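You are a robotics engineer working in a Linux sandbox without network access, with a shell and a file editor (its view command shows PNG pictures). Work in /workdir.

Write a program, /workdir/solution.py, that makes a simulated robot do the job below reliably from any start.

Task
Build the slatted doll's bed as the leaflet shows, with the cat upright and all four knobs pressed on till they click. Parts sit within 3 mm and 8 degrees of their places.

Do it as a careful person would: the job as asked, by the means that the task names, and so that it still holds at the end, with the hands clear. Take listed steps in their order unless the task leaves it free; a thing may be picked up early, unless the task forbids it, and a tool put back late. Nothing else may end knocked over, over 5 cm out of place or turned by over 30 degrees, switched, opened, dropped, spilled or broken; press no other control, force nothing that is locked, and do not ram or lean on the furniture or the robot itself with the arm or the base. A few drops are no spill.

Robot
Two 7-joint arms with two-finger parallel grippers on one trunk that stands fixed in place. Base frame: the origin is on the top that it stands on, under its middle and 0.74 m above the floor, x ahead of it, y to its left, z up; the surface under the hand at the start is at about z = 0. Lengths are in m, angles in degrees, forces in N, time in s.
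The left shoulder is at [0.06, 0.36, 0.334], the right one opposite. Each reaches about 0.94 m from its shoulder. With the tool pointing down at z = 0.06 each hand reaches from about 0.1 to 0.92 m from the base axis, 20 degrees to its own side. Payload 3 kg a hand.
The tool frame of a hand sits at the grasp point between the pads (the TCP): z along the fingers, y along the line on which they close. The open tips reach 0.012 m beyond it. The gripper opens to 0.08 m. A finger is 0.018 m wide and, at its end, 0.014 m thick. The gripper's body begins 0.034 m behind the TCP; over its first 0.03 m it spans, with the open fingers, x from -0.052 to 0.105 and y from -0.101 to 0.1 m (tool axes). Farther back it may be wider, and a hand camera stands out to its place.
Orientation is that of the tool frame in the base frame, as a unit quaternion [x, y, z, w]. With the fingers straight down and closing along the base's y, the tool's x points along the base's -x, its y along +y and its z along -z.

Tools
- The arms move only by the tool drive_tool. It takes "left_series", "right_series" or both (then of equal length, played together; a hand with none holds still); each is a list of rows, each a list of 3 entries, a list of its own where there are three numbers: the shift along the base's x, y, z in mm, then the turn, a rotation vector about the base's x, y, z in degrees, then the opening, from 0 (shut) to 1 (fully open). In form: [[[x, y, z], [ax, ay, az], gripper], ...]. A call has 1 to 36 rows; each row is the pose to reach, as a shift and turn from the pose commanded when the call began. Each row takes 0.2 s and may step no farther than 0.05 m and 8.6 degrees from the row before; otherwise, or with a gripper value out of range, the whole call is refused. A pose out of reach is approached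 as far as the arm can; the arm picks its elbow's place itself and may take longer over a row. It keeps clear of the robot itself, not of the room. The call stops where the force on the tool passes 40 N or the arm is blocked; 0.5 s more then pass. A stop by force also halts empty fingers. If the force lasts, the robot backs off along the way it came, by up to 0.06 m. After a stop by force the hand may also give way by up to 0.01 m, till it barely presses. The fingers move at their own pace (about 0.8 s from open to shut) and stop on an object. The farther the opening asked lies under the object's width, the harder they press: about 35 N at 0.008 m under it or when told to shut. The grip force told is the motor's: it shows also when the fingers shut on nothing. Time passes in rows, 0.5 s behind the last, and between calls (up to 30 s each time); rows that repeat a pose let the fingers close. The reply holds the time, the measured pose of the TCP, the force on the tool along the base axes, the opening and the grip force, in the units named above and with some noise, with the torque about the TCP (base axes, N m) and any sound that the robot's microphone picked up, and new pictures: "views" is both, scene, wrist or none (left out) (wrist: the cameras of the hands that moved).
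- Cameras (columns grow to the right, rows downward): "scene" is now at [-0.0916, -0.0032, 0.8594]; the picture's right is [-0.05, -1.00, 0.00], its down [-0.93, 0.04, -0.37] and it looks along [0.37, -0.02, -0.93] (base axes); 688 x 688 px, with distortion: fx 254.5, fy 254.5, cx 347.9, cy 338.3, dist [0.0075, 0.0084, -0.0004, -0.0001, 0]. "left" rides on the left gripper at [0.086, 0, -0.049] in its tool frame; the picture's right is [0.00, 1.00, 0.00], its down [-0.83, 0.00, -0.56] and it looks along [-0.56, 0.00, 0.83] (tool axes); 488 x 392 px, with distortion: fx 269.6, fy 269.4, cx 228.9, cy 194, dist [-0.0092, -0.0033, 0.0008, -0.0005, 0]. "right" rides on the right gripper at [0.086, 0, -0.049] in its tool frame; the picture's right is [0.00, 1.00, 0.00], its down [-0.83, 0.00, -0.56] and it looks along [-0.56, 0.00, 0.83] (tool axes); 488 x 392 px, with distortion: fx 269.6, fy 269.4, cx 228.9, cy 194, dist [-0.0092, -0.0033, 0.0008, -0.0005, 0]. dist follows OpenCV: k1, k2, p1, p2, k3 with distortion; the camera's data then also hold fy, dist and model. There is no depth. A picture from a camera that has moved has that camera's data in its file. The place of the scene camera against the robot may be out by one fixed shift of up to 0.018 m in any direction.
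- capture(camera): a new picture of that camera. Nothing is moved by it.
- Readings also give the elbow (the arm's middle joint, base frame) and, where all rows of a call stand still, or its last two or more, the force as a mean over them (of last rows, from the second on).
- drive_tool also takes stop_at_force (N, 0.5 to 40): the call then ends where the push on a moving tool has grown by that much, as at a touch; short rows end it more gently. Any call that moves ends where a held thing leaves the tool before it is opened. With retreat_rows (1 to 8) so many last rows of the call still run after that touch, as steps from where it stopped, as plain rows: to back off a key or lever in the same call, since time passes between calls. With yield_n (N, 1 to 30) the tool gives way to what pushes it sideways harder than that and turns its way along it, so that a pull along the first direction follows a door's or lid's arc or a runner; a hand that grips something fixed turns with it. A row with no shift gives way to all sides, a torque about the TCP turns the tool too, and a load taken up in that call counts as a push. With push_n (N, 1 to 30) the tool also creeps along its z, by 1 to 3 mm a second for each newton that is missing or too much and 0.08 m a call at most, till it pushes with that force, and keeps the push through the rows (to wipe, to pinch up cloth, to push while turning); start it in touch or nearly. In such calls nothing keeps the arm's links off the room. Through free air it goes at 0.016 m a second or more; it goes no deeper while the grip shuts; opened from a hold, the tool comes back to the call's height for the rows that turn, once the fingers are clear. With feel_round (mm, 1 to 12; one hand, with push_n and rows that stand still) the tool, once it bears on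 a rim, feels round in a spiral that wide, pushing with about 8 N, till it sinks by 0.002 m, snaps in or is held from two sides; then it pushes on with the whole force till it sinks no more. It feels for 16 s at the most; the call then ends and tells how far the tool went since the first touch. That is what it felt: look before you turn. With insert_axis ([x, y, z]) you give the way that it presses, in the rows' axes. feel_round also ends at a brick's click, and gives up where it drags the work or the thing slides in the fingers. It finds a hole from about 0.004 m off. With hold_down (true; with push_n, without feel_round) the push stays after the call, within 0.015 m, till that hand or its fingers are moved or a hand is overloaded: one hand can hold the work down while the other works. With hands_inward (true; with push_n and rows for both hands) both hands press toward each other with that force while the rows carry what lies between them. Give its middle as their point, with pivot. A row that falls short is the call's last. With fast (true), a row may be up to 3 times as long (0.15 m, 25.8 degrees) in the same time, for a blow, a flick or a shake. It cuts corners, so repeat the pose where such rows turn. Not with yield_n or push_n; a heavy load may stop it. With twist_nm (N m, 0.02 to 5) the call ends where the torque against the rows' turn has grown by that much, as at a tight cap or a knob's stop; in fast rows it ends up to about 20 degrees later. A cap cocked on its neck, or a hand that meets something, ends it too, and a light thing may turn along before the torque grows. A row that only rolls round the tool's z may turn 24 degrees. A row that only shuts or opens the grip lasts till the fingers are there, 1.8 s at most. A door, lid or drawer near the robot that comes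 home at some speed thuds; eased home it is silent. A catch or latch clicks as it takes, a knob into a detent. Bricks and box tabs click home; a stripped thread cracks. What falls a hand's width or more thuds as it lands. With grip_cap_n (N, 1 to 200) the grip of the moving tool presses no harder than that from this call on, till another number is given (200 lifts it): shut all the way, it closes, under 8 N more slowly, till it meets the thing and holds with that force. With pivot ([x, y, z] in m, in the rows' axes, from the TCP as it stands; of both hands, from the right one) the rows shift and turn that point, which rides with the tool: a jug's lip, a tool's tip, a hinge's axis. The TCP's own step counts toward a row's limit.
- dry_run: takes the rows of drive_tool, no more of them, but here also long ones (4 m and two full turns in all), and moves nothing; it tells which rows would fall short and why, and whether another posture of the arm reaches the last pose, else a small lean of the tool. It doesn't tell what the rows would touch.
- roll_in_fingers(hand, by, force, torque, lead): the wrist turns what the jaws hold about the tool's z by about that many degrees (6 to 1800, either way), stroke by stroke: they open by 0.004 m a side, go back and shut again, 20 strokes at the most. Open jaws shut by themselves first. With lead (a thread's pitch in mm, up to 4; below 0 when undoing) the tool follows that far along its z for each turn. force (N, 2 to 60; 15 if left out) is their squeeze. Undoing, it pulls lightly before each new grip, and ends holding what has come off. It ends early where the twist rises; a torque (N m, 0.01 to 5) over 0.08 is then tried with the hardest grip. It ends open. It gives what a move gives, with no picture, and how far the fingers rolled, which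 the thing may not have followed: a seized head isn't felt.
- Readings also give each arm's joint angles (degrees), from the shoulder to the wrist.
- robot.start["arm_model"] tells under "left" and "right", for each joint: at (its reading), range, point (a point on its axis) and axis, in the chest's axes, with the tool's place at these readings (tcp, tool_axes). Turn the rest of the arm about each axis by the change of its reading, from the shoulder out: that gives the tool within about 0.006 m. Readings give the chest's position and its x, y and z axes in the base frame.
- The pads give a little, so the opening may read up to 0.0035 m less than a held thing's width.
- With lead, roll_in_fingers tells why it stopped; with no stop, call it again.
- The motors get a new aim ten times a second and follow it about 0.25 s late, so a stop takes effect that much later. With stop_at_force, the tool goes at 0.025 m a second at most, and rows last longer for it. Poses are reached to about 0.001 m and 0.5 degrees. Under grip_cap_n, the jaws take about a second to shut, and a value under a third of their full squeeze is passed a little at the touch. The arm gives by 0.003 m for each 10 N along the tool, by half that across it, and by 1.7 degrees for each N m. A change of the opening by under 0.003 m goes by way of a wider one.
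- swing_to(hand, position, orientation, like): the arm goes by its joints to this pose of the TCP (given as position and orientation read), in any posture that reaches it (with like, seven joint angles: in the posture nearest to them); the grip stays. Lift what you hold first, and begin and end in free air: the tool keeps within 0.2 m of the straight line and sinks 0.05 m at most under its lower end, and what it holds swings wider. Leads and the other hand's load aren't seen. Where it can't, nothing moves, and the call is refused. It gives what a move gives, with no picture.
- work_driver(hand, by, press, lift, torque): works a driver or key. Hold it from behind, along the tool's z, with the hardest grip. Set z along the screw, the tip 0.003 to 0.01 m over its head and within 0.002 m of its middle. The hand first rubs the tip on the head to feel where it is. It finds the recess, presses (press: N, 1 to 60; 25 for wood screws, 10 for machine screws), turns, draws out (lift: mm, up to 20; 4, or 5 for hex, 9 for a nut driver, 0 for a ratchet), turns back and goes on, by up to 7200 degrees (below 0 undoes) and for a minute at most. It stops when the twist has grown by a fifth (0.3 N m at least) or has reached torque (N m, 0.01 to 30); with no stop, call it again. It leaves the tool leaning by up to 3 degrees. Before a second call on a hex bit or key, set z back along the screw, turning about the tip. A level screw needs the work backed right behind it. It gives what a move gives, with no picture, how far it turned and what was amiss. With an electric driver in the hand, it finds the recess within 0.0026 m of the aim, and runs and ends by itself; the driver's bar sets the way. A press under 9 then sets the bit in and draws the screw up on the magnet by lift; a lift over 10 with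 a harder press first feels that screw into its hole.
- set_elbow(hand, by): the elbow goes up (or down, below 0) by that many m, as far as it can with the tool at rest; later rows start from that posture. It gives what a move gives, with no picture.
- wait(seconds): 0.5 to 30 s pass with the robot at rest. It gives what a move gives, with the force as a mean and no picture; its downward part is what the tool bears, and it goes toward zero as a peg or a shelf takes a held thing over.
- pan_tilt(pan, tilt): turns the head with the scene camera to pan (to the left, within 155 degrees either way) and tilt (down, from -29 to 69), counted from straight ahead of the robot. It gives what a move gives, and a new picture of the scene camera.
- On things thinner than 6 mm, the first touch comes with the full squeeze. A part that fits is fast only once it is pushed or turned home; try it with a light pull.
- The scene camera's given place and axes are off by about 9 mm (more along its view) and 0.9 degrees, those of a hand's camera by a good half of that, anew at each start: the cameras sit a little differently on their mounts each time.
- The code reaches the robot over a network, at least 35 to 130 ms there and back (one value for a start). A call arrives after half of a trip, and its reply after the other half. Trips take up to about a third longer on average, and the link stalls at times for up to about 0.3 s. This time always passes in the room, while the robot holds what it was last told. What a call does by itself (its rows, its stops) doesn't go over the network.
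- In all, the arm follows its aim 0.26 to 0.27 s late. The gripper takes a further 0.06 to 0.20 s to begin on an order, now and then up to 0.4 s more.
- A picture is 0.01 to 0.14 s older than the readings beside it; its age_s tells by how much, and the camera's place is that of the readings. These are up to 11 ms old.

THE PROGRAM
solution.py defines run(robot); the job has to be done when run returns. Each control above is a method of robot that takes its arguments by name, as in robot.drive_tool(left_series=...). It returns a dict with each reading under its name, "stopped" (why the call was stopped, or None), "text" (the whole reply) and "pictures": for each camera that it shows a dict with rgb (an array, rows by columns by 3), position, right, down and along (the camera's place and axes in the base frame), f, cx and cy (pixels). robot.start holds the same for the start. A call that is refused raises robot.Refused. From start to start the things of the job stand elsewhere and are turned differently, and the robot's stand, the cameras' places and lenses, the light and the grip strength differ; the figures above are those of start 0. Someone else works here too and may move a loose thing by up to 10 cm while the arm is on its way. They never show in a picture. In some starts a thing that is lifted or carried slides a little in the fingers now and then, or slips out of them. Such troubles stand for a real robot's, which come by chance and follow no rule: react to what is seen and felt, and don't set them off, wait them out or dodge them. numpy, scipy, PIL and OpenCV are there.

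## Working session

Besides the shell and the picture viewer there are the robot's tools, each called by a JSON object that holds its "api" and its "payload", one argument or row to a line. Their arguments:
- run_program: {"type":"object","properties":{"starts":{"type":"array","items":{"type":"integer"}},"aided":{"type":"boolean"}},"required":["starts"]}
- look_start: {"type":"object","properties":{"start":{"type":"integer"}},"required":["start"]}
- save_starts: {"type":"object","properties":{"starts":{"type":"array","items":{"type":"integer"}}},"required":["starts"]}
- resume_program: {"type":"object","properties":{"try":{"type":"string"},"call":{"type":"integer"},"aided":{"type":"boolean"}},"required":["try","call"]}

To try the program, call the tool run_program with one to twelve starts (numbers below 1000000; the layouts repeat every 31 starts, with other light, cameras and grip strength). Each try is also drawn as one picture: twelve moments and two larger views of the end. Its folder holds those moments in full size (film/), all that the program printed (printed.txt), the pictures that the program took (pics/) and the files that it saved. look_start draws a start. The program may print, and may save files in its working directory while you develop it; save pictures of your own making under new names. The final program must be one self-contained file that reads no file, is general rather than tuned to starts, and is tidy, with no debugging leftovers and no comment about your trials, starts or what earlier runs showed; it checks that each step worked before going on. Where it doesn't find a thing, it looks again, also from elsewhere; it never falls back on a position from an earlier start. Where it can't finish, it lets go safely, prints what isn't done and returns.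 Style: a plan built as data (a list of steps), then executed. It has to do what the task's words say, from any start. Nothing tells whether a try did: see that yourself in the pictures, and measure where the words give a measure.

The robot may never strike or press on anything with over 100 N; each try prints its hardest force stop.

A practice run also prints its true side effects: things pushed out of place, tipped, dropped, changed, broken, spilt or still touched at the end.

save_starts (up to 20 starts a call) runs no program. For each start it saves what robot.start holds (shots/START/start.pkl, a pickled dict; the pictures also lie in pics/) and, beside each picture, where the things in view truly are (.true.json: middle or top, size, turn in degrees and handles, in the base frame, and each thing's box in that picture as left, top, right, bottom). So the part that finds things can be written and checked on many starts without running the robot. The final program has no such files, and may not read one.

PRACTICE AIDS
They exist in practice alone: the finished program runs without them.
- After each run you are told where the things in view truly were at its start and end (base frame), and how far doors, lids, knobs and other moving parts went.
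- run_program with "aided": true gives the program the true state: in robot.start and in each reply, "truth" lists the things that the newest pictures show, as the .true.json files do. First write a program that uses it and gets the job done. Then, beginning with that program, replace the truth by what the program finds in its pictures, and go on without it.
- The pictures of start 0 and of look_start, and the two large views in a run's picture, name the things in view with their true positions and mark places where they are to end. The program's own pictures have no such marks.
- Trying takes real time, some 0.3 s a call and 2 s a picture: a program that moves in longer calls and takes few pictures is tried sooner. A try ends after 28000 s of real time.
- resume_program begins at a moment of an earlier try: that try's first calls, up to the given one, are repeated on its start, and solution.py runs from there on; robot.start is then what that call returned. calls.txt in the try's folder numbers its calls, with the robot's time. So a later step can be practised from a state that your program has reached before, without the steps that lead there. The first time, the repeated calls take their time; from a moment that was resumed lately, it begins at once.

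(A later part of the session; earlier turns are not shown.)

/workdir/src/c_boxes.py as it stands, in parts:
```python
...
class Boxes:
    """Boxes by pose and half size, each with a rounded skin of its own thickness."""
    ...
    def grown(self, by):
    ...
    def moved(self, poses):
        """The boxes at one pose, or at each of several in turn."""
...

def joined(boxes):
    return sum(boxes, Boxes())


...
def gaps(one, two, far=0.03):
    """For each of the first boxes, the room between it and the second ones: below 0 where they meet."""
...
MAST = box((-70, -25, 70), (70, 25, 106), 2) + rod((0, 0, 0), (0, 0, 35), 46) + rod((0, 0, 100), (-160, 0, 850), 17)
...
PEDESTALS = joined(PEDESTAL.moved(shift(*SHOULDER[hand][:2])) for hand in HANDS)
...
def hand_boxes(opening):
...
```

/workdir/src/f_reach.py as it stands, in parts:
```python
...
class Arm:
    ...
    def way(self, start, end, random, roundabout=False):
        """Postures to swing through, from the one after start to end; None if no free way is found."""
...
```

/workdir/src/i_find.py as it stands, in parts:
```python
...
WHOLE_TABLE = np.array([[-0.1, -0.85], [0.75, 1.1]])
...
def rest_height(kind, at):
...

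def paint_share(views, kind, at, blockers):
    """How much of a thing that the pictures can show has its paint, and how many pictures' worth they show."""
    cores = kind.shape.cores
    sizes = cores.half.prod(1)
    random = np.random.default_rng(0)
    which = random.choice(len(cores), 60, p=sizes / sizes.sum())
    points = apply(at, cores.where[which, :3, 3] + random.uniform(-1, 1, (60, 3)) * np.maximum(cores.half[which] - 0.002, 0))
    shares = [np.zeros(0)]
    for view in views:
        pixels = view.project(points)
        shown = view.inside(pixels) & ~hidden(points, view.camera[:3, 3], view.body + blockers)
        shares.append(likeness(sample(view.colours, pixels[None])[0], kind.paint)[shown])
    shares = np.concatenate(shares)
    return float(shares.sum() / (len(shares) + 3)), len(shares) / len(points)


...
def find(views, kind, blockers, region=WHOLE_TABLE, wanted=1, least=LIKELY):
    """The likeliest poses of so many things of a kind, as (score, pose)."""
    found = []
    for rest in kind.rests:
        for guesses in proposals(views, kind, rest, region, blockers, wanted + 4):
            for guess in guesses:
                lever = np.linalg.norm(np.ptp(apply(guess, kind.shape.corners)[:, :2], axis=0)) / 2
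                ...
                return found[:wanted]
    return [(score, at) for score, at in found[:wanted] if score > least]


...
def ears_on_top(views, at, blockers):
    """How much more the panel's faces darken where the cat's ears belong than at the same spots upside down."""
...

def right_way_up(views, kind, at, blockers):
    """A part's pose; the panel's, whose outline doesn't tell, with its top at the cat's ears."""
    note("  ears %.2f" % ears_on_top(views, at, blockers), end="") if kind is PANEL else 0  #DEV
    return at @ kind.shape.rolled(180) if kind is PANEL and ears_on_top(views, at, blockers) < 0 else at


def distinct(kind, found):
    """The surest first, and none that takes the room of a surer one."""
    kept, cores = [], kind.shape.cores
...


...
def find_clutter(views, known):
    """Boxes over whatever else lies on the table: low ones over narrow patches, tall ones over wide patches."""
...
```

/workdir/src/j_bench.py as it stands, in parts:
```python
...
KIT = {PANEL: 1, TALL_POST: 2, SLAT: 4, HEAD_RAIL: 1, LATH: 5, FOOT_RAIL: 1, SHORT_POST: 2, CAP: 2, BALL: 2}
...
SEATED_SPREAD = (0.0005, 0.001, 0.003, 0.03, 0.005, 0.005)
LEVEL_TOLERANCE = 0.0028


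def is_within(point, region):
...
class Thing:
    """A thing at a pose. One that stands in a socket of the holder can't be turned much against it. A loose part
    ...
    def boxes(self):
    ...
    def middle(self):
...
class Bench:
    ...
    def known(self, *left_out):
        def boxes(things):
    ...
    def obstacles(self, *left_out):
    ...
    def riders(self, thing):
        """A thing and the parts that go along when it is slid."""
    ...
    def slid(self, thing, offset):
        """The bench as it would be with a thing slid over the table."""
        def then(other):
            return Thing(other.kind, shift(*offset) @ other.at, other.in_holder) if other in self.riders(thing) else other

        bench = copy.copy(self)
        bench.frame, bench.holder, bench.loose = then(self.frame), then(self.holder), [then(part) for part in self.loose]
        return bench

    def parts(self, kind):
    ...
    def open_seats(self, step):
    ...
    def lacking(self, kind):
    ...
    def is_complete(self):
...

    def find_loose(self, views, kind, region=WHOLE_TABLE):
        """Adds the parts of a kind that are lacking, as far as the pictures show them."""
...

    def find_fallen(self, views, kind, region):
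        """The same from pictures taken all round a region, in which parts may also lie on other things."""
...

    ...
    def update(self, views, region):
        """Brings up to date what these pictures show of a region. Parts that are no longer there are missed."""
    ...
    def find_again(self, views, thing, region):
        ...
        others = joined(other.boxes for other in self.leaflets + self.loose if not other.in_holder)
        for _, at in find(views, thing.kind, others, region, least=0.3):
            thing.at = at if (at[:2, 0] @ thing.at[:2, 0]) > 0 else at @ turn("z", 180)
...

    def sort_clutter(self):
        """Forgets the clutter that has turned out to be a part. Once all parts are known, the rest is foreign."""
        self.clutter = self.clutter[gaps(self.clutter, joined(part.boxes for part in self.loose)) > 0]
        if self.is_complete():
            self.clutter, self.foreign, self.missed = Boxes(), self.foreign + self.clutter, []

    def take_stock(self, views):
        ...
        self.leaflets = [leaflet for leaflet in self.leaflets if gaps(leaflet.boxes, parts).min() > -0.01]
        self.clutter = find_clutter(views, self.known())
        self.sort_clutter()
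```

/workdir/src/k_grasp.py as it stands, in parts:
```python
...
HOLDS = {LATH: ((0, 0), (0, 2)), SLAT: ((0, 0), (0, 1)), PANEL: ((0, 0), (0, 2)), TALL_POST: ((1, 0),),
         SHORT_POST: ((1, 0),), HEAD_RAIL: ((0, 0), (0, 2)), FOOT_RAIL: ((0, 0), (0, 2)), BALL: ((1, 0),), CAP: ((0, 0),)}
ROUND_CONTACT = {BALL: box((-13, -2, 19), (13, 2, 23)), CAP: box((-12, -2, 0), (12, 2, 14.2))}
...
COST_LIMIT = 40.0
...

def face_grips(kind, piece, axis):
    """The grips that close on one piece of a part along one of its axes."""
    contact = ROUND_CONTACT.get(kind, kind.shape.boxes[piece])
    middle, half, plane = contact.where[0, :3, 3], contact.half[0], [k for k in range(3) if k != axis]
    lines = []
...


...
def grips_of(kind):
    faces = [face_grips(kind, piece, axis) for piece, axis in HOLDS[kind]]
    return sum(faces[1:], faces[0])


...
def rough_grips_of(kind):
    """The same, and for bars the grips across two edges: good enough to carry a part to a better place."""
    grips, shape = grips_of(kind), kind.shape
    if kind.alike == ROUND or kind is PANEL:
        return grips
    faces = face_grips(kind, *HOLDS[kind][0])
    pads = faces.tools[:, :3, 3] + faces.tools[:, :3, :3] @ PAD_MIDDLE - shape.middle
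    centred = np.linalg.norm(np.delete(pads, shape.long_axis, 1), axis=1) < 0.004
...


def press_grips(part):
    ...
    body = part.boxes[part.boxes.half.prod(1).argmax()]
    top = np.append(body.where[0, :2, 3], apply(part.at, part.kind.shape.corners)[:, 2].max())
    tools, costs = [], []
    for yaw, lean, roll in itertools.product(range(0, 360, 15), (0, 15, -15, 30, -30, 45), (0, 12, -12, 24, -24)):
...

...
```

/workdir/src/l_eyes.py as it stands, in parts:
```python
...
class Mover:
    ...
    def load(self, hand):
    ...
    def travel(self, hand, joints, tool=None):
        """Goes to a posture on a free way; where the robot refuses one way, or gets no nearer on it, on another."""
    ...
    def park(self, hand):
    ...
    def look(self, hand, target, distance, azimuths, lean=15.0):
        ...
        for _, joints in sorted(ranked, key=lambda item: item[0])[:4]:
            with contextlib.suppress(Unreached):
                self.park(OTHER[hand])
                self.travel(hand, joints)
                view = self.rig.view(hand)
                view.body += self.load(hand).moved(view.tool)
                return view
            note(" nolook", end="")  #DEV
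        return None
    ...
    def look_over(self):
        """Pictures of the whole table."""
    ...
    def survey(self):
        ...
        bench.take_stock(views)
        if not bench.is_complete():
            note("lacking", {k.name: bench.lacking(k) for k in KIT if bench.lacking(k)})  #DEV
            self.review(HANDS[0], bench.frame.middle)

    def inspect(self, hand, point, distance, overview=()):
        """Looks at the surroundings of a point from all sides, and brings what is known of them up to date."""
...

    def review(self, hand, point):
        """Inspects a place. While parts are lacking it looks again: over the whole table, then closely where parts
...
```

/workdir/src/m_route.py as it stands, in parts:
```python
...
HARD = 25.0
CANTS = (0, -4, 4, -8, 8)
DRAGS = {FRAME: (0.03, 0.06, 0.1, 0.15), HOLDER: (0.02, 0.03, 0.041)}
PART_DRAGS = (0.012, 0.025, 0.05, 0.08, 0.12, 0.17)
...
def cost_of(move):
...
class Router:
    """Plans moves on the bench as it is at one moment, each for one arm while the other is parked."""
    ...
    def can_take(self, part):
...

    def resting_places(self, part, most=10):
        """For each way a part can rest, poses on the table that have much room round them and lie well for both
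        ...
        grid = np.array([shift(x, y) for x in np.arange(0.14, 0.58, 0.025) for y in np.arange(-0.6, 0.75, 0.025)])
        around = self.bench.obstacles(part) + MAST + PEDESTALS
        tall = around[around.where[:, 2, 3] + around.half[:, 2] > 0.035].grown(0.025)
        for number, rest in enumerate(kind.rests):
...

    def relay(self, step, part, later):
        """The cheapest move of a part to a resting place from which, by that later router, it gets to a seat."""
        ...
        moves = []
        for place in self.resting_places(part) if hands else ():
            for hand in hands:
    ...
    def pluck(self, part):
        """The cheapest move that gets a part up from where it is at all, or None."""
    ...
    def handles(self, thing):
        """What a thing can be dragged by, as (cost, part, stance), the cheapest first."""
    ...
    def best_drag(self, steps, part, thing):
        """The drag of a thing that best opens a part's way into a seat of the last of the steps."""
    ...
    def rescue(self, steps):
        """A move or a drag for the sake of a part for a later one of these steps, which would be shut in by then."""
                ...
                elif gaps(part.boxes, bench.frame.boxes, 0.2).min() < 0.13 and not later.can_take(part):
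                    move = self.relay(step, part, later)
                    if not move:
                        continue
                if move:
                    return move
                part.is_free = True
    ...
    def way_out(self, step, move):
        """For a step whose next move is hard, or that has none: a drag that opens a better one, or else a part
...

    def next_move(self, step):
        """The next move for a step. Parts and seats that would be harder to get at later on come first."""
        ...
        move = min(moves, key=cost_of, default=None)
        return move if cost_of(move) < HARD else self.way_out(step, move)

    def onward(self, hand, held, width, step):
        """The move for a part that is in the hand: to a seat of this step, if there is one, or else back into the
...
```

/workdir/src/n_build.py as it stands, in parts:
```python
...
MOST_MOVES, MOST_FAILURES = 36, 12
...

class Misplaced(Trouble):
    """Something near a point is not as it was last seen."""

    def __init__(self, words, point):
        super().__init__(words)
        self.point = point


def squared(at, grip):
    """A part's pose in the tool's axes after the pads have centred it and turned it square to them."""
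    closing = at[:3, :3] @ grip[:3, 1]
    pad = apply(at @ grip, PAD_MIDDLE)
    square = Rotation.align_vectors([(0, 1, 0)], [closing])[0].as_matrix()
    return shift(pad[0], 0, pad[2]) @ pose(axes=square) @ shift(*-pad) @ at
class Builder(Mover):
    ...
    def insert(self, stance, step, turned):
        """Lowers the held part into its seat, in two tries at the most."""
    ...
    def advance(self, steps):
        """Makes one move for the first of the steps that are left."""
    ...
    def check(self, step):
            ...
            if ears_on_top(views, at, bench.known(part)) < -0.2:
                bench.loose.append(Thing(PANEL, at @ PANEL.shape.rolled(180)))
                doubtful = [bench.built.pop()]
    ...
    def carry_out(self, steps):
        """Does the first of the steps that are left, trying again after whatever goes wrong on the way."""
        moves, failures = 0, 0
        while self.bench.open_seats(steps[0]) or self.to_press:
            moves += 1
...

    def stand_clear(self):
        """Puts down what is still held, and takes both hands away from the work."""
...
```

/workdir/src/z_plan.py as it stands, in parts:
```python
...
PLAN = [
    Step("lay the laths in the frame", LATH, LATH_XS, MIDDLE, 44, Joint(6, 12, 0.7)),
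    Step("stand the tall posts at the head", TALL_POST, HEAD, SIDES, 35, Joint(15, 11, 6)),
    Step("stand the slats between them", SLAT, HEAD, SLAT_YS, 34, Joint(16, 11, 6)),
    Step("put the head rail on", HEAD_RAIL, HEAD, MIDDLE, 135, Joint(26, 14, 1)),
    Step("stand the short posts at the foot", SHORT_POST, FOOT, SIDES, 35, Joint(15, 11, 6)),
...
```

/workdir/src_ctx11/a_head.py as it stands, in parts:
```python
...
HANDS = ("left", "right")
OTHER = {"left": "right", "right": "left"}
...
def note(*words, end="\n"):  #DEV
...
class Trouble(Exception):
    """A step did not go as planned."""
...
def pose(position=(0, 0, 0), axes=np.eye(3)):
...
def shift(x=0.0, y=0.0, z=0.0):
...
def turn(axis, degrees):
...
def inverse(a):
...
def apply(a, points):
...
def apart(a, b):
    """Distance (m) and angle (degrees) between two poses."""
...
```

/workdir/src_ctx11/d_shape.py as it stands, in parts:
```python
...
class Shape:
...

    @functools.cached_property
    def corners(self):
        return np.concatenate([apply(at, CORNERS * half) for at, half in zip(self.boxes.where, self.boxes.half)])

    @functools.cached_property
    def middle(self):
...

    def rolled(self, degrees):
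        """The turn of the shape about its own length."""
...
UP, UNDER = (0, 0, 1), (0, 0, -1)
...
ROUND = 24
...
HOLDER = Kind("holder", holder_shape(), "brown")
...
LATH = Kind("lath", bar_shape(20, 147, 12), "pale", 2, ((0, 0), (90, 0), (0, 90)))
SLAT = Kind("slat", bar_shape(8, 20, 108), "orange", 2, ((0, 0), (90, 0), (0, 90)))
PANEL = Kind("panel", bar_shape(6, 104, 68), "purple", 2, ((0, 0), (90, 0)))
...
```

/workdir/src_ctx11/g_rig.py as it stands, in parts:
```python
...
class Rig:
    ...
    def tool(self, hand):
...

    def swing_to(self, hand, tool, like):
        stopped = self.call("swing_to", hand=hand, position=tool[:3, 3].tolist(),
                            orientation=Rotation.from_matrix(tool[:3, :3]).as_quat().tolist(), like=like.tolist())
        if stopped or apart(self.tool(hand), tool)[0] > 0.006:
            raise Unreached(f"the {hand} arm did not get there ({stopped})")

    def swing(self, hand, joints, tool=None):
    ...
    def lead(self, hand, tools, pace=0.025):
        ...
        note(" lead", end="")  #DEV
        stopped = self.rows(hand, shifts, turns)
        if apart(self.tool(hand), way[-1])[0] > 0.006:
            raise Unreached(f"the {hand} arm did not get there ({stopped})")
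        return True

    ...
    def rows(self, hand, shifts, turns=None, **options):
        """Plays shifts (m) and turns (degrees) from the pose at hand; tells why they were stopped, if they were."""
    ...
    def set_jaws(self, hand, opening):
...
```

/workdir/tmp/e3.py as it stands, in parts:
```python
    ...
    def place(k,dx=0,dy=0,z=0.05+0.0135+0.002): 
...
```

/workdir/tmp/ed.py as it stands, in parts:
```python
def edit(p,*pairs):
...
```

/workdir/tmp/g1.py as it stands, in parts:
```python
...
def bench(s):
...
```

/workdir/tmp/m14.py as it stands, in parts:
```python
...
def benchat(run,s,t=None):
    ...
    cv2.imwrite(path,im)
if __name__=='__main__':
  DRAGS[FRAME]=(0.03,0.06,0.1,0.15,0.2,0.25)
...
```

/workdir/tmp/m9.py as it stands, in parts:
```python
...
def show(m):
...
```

```bash
cd /workdir && cp -r src src_ctx12 && python - <<'E'
import sys
sys.path.insert(0,'tmp'); from ed import edit
edit('i_find.py',
(('''def right_way_up(''','''def distinct('''),'''def right_way_up(views, kind, at, blockers):
    """A part's pose where its outline doesn't tell which end is its top. The panel's is at the cat's ears."""
    note("  ears %.2f" % ears_on_top(views, at, blockers), end="") if kind is PANEL else 0  #DEV
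    is_over = ears_on_top(views, at, blockers) < 0 if kind is PANEL else kind in (LATH, SLAT) and at[2, 2] < -0.3
    return at @ kind.shape.upturned if is_over else at


'''),
('''def paint_share(''','''def laid_flat(kind, at):
    """The pose in which a part comes to lie on the table once nothing props it up."""
    axis = at[:3, np.abs(at[2, :3]).argmax()]
    levelling = Rotation.align_vectors([UP], [axis * np.sign(axis[2])])[0].as_matrix()
    at = pose(apply(at, kind.shape.middle), levelling @ at[:3, :3]) @ shift(*-kind.shape.middle)
    return shift(z=-rest_height(kind, at)) @ at


def paint_share('''))
edit('d_shape.py',
('''    def rolled(self, degrees):''','''    @functools.cached_property
    def upturned(self):
        return shift(*self.middle) @ turn("y", 180) @ shift(*-self.middle)

    def rolled(self, degrees):'''))
edit('j_bench.py',
('''        def then(other):
            return Thing(other.kind, shift(*offset) @ other.at, other.in_holder) if other in self.riders(thing) else other
''','''        def then(other):
            at = shift(*offset) @ other.at
            if other is thing and gaps(thing.kind.shape.boxes.moved(laid_flat(thing.kind, at)), self.known(thing)).min() > 0:
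                at = laid_flat(thing.kind, at)
            return Thing(other.kind, at, other.in_holder) if other in self.riders(thing) else other
'''))
edit('k_grasp.py',
('''def face_grips(kind, piece, axis):
    """The grips that close on one piece of a part along one of its axes."""
    contact = ROUND_CONTACT.get(kind, kind.shape.boxes[piece])
''','''def face_grips(kind, contact, axis):
    """The grips that close on a box within a part, along one of its axes."""
'''),
('''    faces = [face_grips(kind, piece, axis) for piece, axis in HOLDS[kind]]
''','''    faces = [face_grips(kind, ROUND_CONTACT.get(kind, kind.shape.boxes[piece]), axis) for piece, axis in HOLDS[kind]]
'''),
('''    """The same, and for bars the grips across two edges: good enough to carry a part to a better place."""
    grips, shape = grips_of(kind), kind.shape
    if kind.alike == ROUND or kind is PANEL:
        return grips
    faces = face_grips(kind, *HOLDS[kind][0])
''','''    """The same, and those end to end on a knob or across two edges of a bar: good enough to carry a part to a
    better place."""
    grips, shape = grips_of(kind), kind.shape
    if kind is PANEL:
        return grips
    if kind.alike == ROUND:
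        return grips + face_grips(kind, Boxes(shift(*shape.middle), (0.002, 0.002, shape.middle[2])), 2)
    faces = face_grips(kind, shape.boxes[HOLDS[kind][0][0]], 0)
'''),
('''    top = np.append(body.where[0, :2, 3], apply(part.at, part.kind.shape.corners)[:, 2].max())
''','''    top = body.where[0, :3, 3] + (0, 0, 1 / np.abs(body.where[0, 2, :3] / body.half[0]).max())
'''))
edit('m_route.py',
('''(0.03, 0.06, 0.1, 0.15), HOLDER''','''(0.03, 0.06, 0.1, 0.15, 0.22), HOLDER'''),
('''    def resting_places(self, part, most=10):''','''    def resting_places(self, part, kept_clear=Boxes(), most=10):'''),
('''        around = self.bench.obstacles(part) + MAST + PEDESTALS
        tall =''','''        around = self.bench.obstacles(part) + MAST + PEDESTALS + kept_clear
        tall ='''),
('''    def relay(self, step, part, later):''','''    def relay(self, step, part, later, kept_clear=Boxes()):'''),
('''self.resting_places(part) if hands''','''self.resting_places(part, kept_clear) if hands'''),
('''                    move = self.relay(step, part, later)
                    if not move:
''','''                    move = self.relay(step, part, later)
                    if not (move or later.pluck(part) or later.handles(part)):
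                        move = self.pluck(part) or self.best_drag(steps[:number + 1], part, part)
                    if not move:
'''),
('''    def next_move(self, step):''','''    def make_room(self, step):
        """For a step that other loose parts hinder: the move of one of them to a place out of the way, or None."""
        bare = copy.copy(self.bench)
        others = [part for part in bare.loose if part.kind is not step.kind and not part.in_holder and self.can_take(part)]
        bare.loose = [part for part in bare.loose if part not in others]
        move = Router(bare, self.banned).next_move(step) if others else None
        if cost_of(move) > COST_LIMIT:
            return None
        wanted = joined(part.boxes for part in bare.parts(step.kind)).grown(0.03)
        if isinstance(move, Drag):
            dragged = move.thing.boxes.grown(0.03 * (move.thing.kind in KIT)) + hand_boxes(0.03).moved(move.stance.tool)
            wanted += dragged.moved([shift(*move.offset * share) for share in np.linspace(0, 1, 5)])
        else:
            wanted += hand_boxes(move.source.opening).moved(move.source.tool)
        for part in sorted(others, key=lambda part: gaps(part.boxes, wanted).min()):
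            own_step = next(other for other in PLAN if other.kind is part.kind)
            move = self.relay(own_step, part, self, wanted) if gaps(part.boxes, wanted).min() < 0.006 else None
            if move:
                return move
        return None

    def next_move(self, step):'''),
('''        return move if cost_of(move) < HARD else self.way_out(step, move)
''','''        move = move if cost_of(move) < HARD else self.way_out(step, move)
        return move if cost_of(move) < COST_LIMIT else self.make_room(step) or move
'''))
edit('n_build.py',('''Thing(PANEL, at @ PANEL.shape.rolled(180))''','''Thing(PANEL, at @ PANEL.shape.upturned)'''))
E
cd tmp; cat > q6.py <<'E'
from m14 import *
def play(B,k,most=8):
    step=PLAN[k]; ban={h:[] for h in HANDS}
    for n in range(most):
        t=time.time(); R=Router(B,ban); m=R.rescue(PLAN[k:]); tag='RESCUE' if m else ''; m=m or R.next_move(step)
        print('   ',tag,m and (m.thing if isinstance(m,Drag) else m.part).kind.name,show(m),'OVER' if getattr(m,'meeting',0) else '',round(time.time()-t),flush=True)
        if m is None: return
        if isinstance(m,Drag): B=B.slid(m.thing,m.offset); continue
        B.loose.remove(m.part)
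        if m.target is None:
            st=m.source; held=Thing(m.part.kind,inverse(st.grip)); held.origin=m.part; held.is_askew=True
            m=Router(B,ban).onward(st.hand,held,st.width,None); print('      w',st.width,show(m))
            if m is None: return
        if m.seat is not None: return
        B.loose.append(m.place)
if __name__=='__main__':
  for r in sys.argv[1:]:
    a=list(map(int,r.split('/'))); B,step=benchat(*a); print(r,step.name); play(B,PLAN.index(step))
E
OMP_NUM_THREADS=1 timeout 560 python q6.py 38/16404 38/16506 38/16638 38/16606/160 38/16606; cat q5.txt
```

```text
38/16404 stand the cat panel between them
     panel ('drag', 'panel', array([-0.047, -0.017,  0.   ]), np.float64(37.17706364650926))  16
     panel (17.1, 'seat', ('right', 0), 0) OVER 1
38/16506 stand the short posts at the foot
     ball knob (0.4, ('rest', array([ 0.14 , -0.15 ,  0.017]), array([0., 0., 1.])), ('left', 0), 0)  202
     flat knob (1.9, ('rest', array([0.14 , 0.025, 0.009]), array([0., 0., 1.])), ('left', 0), 0)  202
     short post ('drag', 'short post', array([-0.021,  0.118,  0.   ]), np.float64(14.986982905129679))  48
     short post (15.6, ('rest', array([ 0.365, -0.3  ,  0.011]), array([-1.,  0.,  0.])), ('right', 15), 15)  3
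     short post (9.0, 'seat', ('left', 30), 60)  0
38/16369 L1 | head 0.87 d0.48 | lath 0.77 d0.37 g0.47@0.69 | foot 0.96 d0.31 | shor 0.79 d0.44 g0.35@0.83 | flat 0.88 d0.28 | ball 0.76 d0.18 g0.34@0.89 || n28 
38/16404 L5 | head 0.93 d0.33 | lath 0.73 d0.43 g0.52@0.71 | foot 0.90 d0.42 | shor 0.42 d0.34 | flat 0.83 d0.26 | ball 0.61 d0.24 g0.43@0.88 || n25 
38/16436 L6 | head 0.96 d0.25 g0.60@0.48 | lath 0.53 d0.96 g0.46@0.28 | foot 0.87 d0.38 g0.60@0.78 | shor 0.76 d0.23 | flat 0.89 d0.21 | ball 0.73 d0.40 g0.46@0.73 || n23 [120, 162, 170]
38/16473 L12 | head 0.93 d0.27 | lath 0.66 d0.43 | foot 0.79 d0.44 g0.32@0.78 | shor 0.73 d0.42 g0.34@0.64 | flat 0.66 d0.20 | ball 0.60 d0.30 || n33 
38/16506 L14 | head 0.83 d0.28 g0.43@0.87 | lath 0.80 d0.41 g0.46@0.70 | foot 0.96 d0.36 g0.37@0.62 | shor 0.69 d0.36 | flat 0.70 d0.21 | ball 0.69 d0.27 g0.39@0.93 || n22 
38/16540 L17 | head 0.77 d0.22 g0.35@0.37 | lath 0.67 d0.44 g0.49@0.72 | foot 0.97 d0.27 g0.31@0.68 | shor 0.74 d0.25 g0.39@0.69 | flat 0.76 d0.21 | ball 0.55 d0.26 g0.35@0.96 || n23 
38/16572 L18 | head 0.94 d0.27 | lath 0.81 d0.43 g0.52@1.06 | foot 0.97 d0.39 | shor 0.75 d0.46 | flat 0.86 d0.31 | ball 0.51 d0.36 g0.38@0.96 || n26 
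38/16606 L21 | head 0.86 d0.33 | lath 0.72 d0.39 g0.54@0.73 | foot 0.93 d0.16 g0.36@0.70 | shor 0.74 d0.17 g0.35@0.73 | flat 0.83 d0.21 | ball 0.69 d0.26 || n24 
38/16638 L22 | head 0.88 d0.26 g0.53@0.47 | lath 0.82 d0.46 g0.45@1.01 | foot 0.94 d0.38 | shor 0.72 d0.37 | flat 0.84 d0.21 | ball 0.71 d0.27 g0.36@0.95 || n32 
38/16670 L23 | head 0.82 d0.31 g0.40@0.45 | lath 0.48 d0.39 g0.43@0.70 | foot 0.78 d0.41 g0.32@0.64 | shor 0.62 d0.33 | flat 0.76 d0.27 | ball 0.60 d0.41 g0.32@0.66 || n23 
38/16708 L30 | head 0.92 d0.27 | lath 0.73 d0.43 g0.41@0.98 | foot 0.82 d0.33 | shor 0.72 d0.42 g0.31@0.75 | flat 0.76 d0.20 | ball 0.55 d0.37 g0.32@0.89 || n26 
38/16736 L27 | head 0.80 d0.34 | lath 0.75 d0.42 g0.51@0.70 | foot 0.76 d0.42 g0.35@0.67 | shor 0.68 d0.40 g0.31@0.67 | flat 0.84 d0.17 | ball 0.71 d0.20 g0.32@0.73 || n32 
37/15624 L0 | head 0.86 d0.27 | lath 0.79 d0.33 g0.47@1.03 | foot 0.90 d0.46 | shor 0.65 d0.37 | flat 0.76 d0.35 | ball 0.65 d0.20 g0.35@0.92 || n28 
37/15656 L1 | head 0.92 d0.48 | lath 0.79 d0.37 g0.44@1.03 | foot 0.98 d0.31 | shor 0.73 d0.45 g0.32@0.82 | flat 0.84 d0.28 | ball 0.75 d0.18 g0.39@0.89 || n21 
37/15689 L3 | head 0.91 d0.33 g0.39@0.34 | lath 0.82 d0.41 g0.45@0.68 | foot 0.91 d0.29 g0.31@0.67 | shor 0.75 d0.36 | flat 0.78 d0.29 | ball 0.70 d0.17 g0.39@0.87 || n22 
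37/15721 L4 | head 0.92 d0.30 | lath 0.69 d0.43 g0.44@0.70 | foot 0.89 d0.32 | shor 0.68 d0.39 | flat 0.67 d0.23 | ball 0.67 d0.16 g0.45@0.91 || n29 
37/15754 L6 | head 0.95 d0.25 g0.60@0.45 | lath 0.83 d0.43 g0.43@0.67 | foot 0.87 d0.38 | shor 0.80 d0.23 | flat 0.87 d0.21 | ball 0.58 d0.40 g0.47@0.70 || n25 
37/15788 L9 | head 0.86 d0.41 | lath 0.76 d0.34 g0.53@0.70 | foot 0.88 d0.35 | shor 0.68 d0.40 g0.31@0.78 | flat 0.85 d0.19 | ball 0.51 d0.27 g0.45@0.90 || n26 
37/15823 L13 | head 0.95 d0.47 | lath 0.83 d0.46 g0.48@0.66 | foot 0.96 d0.39 | shor 0.70 d0.40 g0.31@0.79 | flat 0.82 d0.18 | ball 0.69 d0.17 g0.47@0.85 || n19 
37/15855 L14 | head 0.95 d0.28 | lath 0.81 d0.41 g0.45@0.71 | foot 0.91 d0.36 | shor 0.73 d0.36 | flat 0.78 d0.21 | ball 0.66 d0.27 g0.40@0.91 || n31 
37/15888 L16 | head 0.76 d0.38 | lath 0.69 d0.51 g0.41@0.96 | foot 0.83 d0.24 g0.30@0.73 | shor 0.65 d0.20 | flat 0.66 d0.32 | ball 0.58 d0.23 g0.35@0.82 || n36 
37/15922 L19 | head 0.89 d0.38 | lath 0.86 d0.41 g0.51@1.03 | foot 0.90 d0.39 | shor 0.74 d0.44 g0.30@0.76 | flat 0.81 d0.42 | ball 0.68 d0.22 g0.40@0.92 || n24 
37/15954 L20 | head 0.94 d0.31 | lath 0.80 d0.43 g0.42@1.01 | foot 0.90 d0.39 | shor 0.68 d0.44 | flat 0.77 d0.17 | ball 0.42 d0.43 g0.42@0.89 || n35 
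37/15987 L22 | head 0.88 d0.26 | lath 0.71 d0.46 g0.42@1.01 | foot 0.90 d0.38 | shor 0.76 d0.37 | flat 0.71 d0.21 | ball 0.61 d0.27 g0.37@0.94 || n27 
34/9302 L2 | head 0.93 d0.32 | lath 0.79 d0.41 g0.33@1.02 | foot 0.90 d0.41 | shor 0.63 d0.38 | flat 0.83 d0.18 | ball 0.62 d0.30 g0.31@0.89 || n27 
```

```bash
cd /workdir/tmp && pkill -f q5.py; (OMP_NUM_THREADS=1 nohup python q6.py 38/16638 38/16606/160 38/16606 > q6a.txt 2>&1 &); (OMP_NUM_THREADS=1 nohup python q6.py 37/15788 37/15888 > q6b.txt 2>&1 &) ; sleep 3; tail -n +24 q5.txt; cd /workdir; python - <<'E'
import sys
sys.path.insert(0,'tmp'); from ed import edit
edit('i_find.py',
('''    """The likeliest poses of so many things of a kind, as (score, pose)."""''','''    """The poses of things of a kind, as (score, pose), the likeliest first. It searches till so many are sure."""'''),
('''    return [(score, at) for score, at in found[:wanted] if score > least]''','''    return [(score, at) for score, at in found if score > least]'''))
edit('c_boxes.py',
('''def joined(boxes):''','''def tiled(boxes, size):
    """Upright boxes cut into columns no wider than a size."""
    tiles = Boxes()
    for at, half in zip(boxes.where, boxes.half):
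        counts = np.append(np.ceil(2 * half[:2] / size), 1).astype(int)
        middles = (2 * np.argwhere(np.ones(counts)) + 1 - counts) * half / counts
        tiles += Boxes(np.eye(4), half / counts).moved([at @ shift(*middle) for middle in middles])
    return tiles


def joined(boxes):'''))
edit('j_bench.py',
(('''    def find_loose(self''','''    def find_fallen('''),'''    def find_loose(self, views, kind):
        """Adds the parts of a kind that are lacking, as far as pictures of the whole table show them. Other kits lie
        there too: what is unclear, or far from the frame, counts as missed till it has been seen from close by."""
        wanted = self.lacking(kind)
        found = find(views, kind, self.known() + self.foreign, WHOLE_TABLE, wanted, 0.3) if wanted else []
        found = [(score - 1.5 * max(0, apart(at, self.frame.at)[0] - KIT_REACH), at) for score, at in found]
        for merit, at in sorted(found, key=lambda item: -item[0])[:wanted + 1]:
            part = Thing(kind, right_way_up(views, kind, at, self.known()))
            if self.lacking(kind) and merit > 0.55:
                self.loose.append(part)
            elif self.lacking(kind) and merit > 0.1 and all(apart(at, other.at)[0] > 0.03 for other in self.missed):
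                note("  unclear", kind.name, round(merit, 2), part.middle.round(3))  #DEV
                self.missed.append(part)

'''),
('''        for _, at in find(views, thing.kind, others, region, least=0.3):''','''        for _, at in find(views, thing.kind, others, region, least=0.3)[:1]:'''),
('''        self.clutter = self.clutter[gaps(self.clutter, joined(part.boxes for part in self.loose)) > 0]
''','''        parts = joined(part.boxes for part in self.loose)
        is_met = gaps(self.clutter, parts) <= 0
        tiles = tiled(self.clutter[is_met], 0.03)
        self.clutter = self.clutter[~is_met] + tiles[gaps(tiles, parts) > 0.015]
'''),
('''LEVEL_TOLERANCE = 0.0028
''','''LEVEL_TOLERANCE = 0.0028
KIT_REACH = 0.5
'''))
edit('l_eyes.py',
('''        if not bench.is_complete():
            note("lacking", {k.name: bench.lacking(k) for k in KIT if bench.lacking(k)})  #DEV
''','''        self.inspect_missed(HANDS[0], views)
        if not bench.is_complete():
            note("lacking", {k.name: bench.lacking(k) for k in KIT if bench.lacking(k)})  #DEV
'''),
(('''    def review(self''',None),'''    def inspect_missed(self, hand, overview):
        """Inspects the places where a lacking part was last seen, or seemed to be: the nearest to the frame first."""
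        bench = self.bench
        for part in sorted(bench.missed[-5:], key=lambda part: np.linalg.norm(part.middle - bench.frame.middle)):
            if bench.lacking(part.kind):
                self.inspect(hand, part.middle, 0.26, overview)

    def review(self, hand, point):
        """Inspects a place. While parts are lacking it looks again: over the whole table, then closely where parts
        were missed, at the frame and the holder, and at what it took for clutter."""
        bench = self.bench
        self.inspect(hand, point, 0.32)
        if bench.is_complete():
            return
        note("  whole table")  #DEV
        overview = self.look_over()
        bench.update(overview, WHOLE_TABLE)
        for kind in KIT:
            bench.find_loose(overview, kind)
        bench.sort_clutter()
        self.inspect_missed(hand, overview)
        patches = sorted(bench.clutter.where[:, :3, 3], key=lambda patch: np.linalg.norm(patch - point))[:3]
        for spot in [thing.middle for thing in (bench.frame, bench.holder) if thing] + patches:
            if not bench.is_complete():
                self.inspect(hand, spot, 0.26, overview)
        if not bench.is_complete():
            bench.clutter, bench.foreign = bench.clutter + bench.foreign, Boxes()
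'''),
('''            with contextlib.suppress(Unreached):
                self.park(OTHER[hand])
                self.travel(hand, joints)
                view = self.rig.view(hand)
                view.body += self.load(hand).moved(view.tool)
                return view
''','''            with contextlib.suppress(Unreached):
                self.park(OTHER[hand])
                self.travel(hand, joints)
                view = self.rig.view(hand)
                view.body += self.load(hand).moved(view.tool)
                return view
'''))
E
grep -n "Unreached" src/*.py
```

```text
37/15987 L22 | head 0.88 d0.26 | lath 0.71 d0.46 g0.42@1.01 | foot 0.90 d0.38 | shor 0.76 d0.37 | flat 0.71 d0.21 | ball 0.61 d0.27 g0.37@0.94 || n27 
34/9302 L2 | head 0.93 d0.32 | lath 0.79 d0.41 g0.33@1.02 | foot 0.90 d0.41 | shor 0.63 d0.38 | flat 0.83 d0.18 | ball 0.62 d0.30 g0.31@0.89 || n27 
34/9305 L5 | head 0.93 d0.33 | lath 0.69 d0.43 g0.45@0.70 | foot 0.87 d0.42 | shor 0.71 d0.34 g0.33@0.79 | flat 0.84 d0.26 | ball 0.59 d0.24 g0.45@0.88 || n26 
src/g_rig.py:9:class Unreached(Trouble):
src/g_rig.py:13:class Refusal(Unreached):
src/g_rig.py:70:            raise Unreached(f"the {hand} arm did not get there ({stopped})")
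src/g_rig.py:107:            raise Unreached(f"the {hand} arm did not get there ({stopped})")
src/l_eyes.py:55:        raise Unreached(f"there is no free way for the {hand} arm")
src/l_eyes.py:79:            with contextlib.suppress(Unreached):
src/n_build.py:54:        except Unreached:
```

```bash
cd /workdir && python - <<'E'
import sys
sys.path.insert(0,'tmp'); from ed import edit
edit('j_bench.py',
('''        self.clutter = find_clutter(views, self.known())
''','''        unclear = joined(part.boxes for part in self.missed)
        self.clutter = find_clutter(views, self.known() + unclear) + unclear
'''))
edit('g_rig.py',
('''class Unreached(Trouble):''','''class Misplaced(Trouble):
    """Something near a point is not as it was last seen."""

    def __init__(self, words, point):
        super().__init__(words)
        self.point = point


class Bumped(Misplaced):
    """An arm has run into something."""


class Unreached(Trouble):'''),
('''    def swing_to(self, hand, tool, like):''','''    def check_arrival(self, hand, tool, stopped):
        if stopped and "force" in stopped:
            raise Bumped(f"the {hand} hand ran into something", self.tool(hand)[:3, 3])
        if apart(self.tool(hand), tool)[0] > 0.006:
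            raise Unreached(f"the {hand} arm did not get there ({stopped})")

    def swing_to(self, hand, tool, like):'''),
('''        if stopped or apart(self.tool(hand), tool)[0] > 0.006:
            raise Unreached(f"the {hand} arm did not get there ({stopped})")
''','''        self.check_arrival(hand, tool, stopped)
'''),
('''        stopped = self.rows(hand, shifts, turns)
        if apart(self.tool(hand), way[-1])[0] > 0.006:
            raise Unreached(f"the {hand} arm did not get there ({stopped})")
''','''        self.check_arrival(hand, way[-1], self.rows(hand, shifts, turns))
'''))
edit('n_build.py',
(('''class Misplaced(Trouble):''','''def squared('''),''),
('''        except Unreached:
''','''        except (Unreached, Bumped):
'''),
(('''        moves, failures = 0, 0
''','''    def stand_clear('''),'''        failures, trouble = 0, None
        for _ in range(MOST_MOVES):
            try:
                self.recover(trouble)
                trouble = None
                if not (self.bench.open_seats(steps[0]) or self.to_press):
                    return
                self.advance(steps)
            except Trouble as caught:
                note("\\n !", repr(caught), self.rig.reading["t"], self.rig.tool(self.active)[:3, 3].round(3))  #DEV
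                trouble, failures = caught, failures + (5 if isinstance(caught, Bumped) else 1)
                if failures > MOST_FAILURES:
                    raise
        raise Trouble(f"no way was found to {steps[0].name}")

    def recover(self, trouble):
        """Finds out how things stand after a trouble, if there was one."""
        hand = self.active
        if isinstance(trouble, Dropped):
            self.held[hand] = None
            self.rig.set_jaws(hand, max(0.04, self.rig.jaws[hand]))
            self.review(hand, self.rig.tool(hand)[:3, 3])
        elif isinstance(trouble, Misplaced):
            self.review(hand, trouble.point)

'''))
E
cd tmp; python - <<'E'
from lg import *
import collections,glob,re
c=collections.Counter()
for f in glob.glob('/workdir/runs/03[478]_start*/calls.txt'):
    pass
for run,s in ((38,16436),(34,9311),(38,16606),(38,16404)):
    for n,kw,r in load(run,s):
        if n=='swing_to' and r.get('stopped'): c[re.sub(r'\d+','N',r['stopped'])[:110]]+=1
print(c)
E
cat q6a.txt q6b.txt
```

```text
Counter({'stopped (left hand): the force on the tool passed its limit at N N (the readings are from after the stop); the': 27, 'stopped (left hand): the held thing left the tool; the commanded pose is now the measured one': 1})
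```

```bash
cd /workdir; cat tmp/q6a.txt tmp/q6b.txt; ps aux | grep -c q6.py; wc -l src/*; cat build.sh
```

```text
3
    95 src/a_head.py
    73 src/b_kin.py
   149 src/c_boxes.py
   202 src/d_shape.py
   207 src/e_view.py
   137 src/f_reach.py
   151 src/g_rig.py
    52 src/h_calibrate.py
   296 src/i_find.py
   235 src/j_bench.py
   189 src/k_grasp.py
   166 src/l_eyes.py
    55 src/m_meet.py
   314 src/m_route.py
   453 src/n_build.py
    40 src/z_plan.py
  2814 total
#!/bin/bash
# usage: build.sh exp FILE | dev [FILE] | final
cd /workdir
case $1 in
 exp) cat src/[a-y]_*.py $2 tmp/dev_log.py > solution.py;;
 dev) cat src/[a-z]_*.py $2 tmp/dev_log.py > solution.py;;
 final) cat src/[a-z]_*.py | grep -v '#DEV$' > solution.py;;
esac
python -m py_compile solution.py && wc -l solution.py
```

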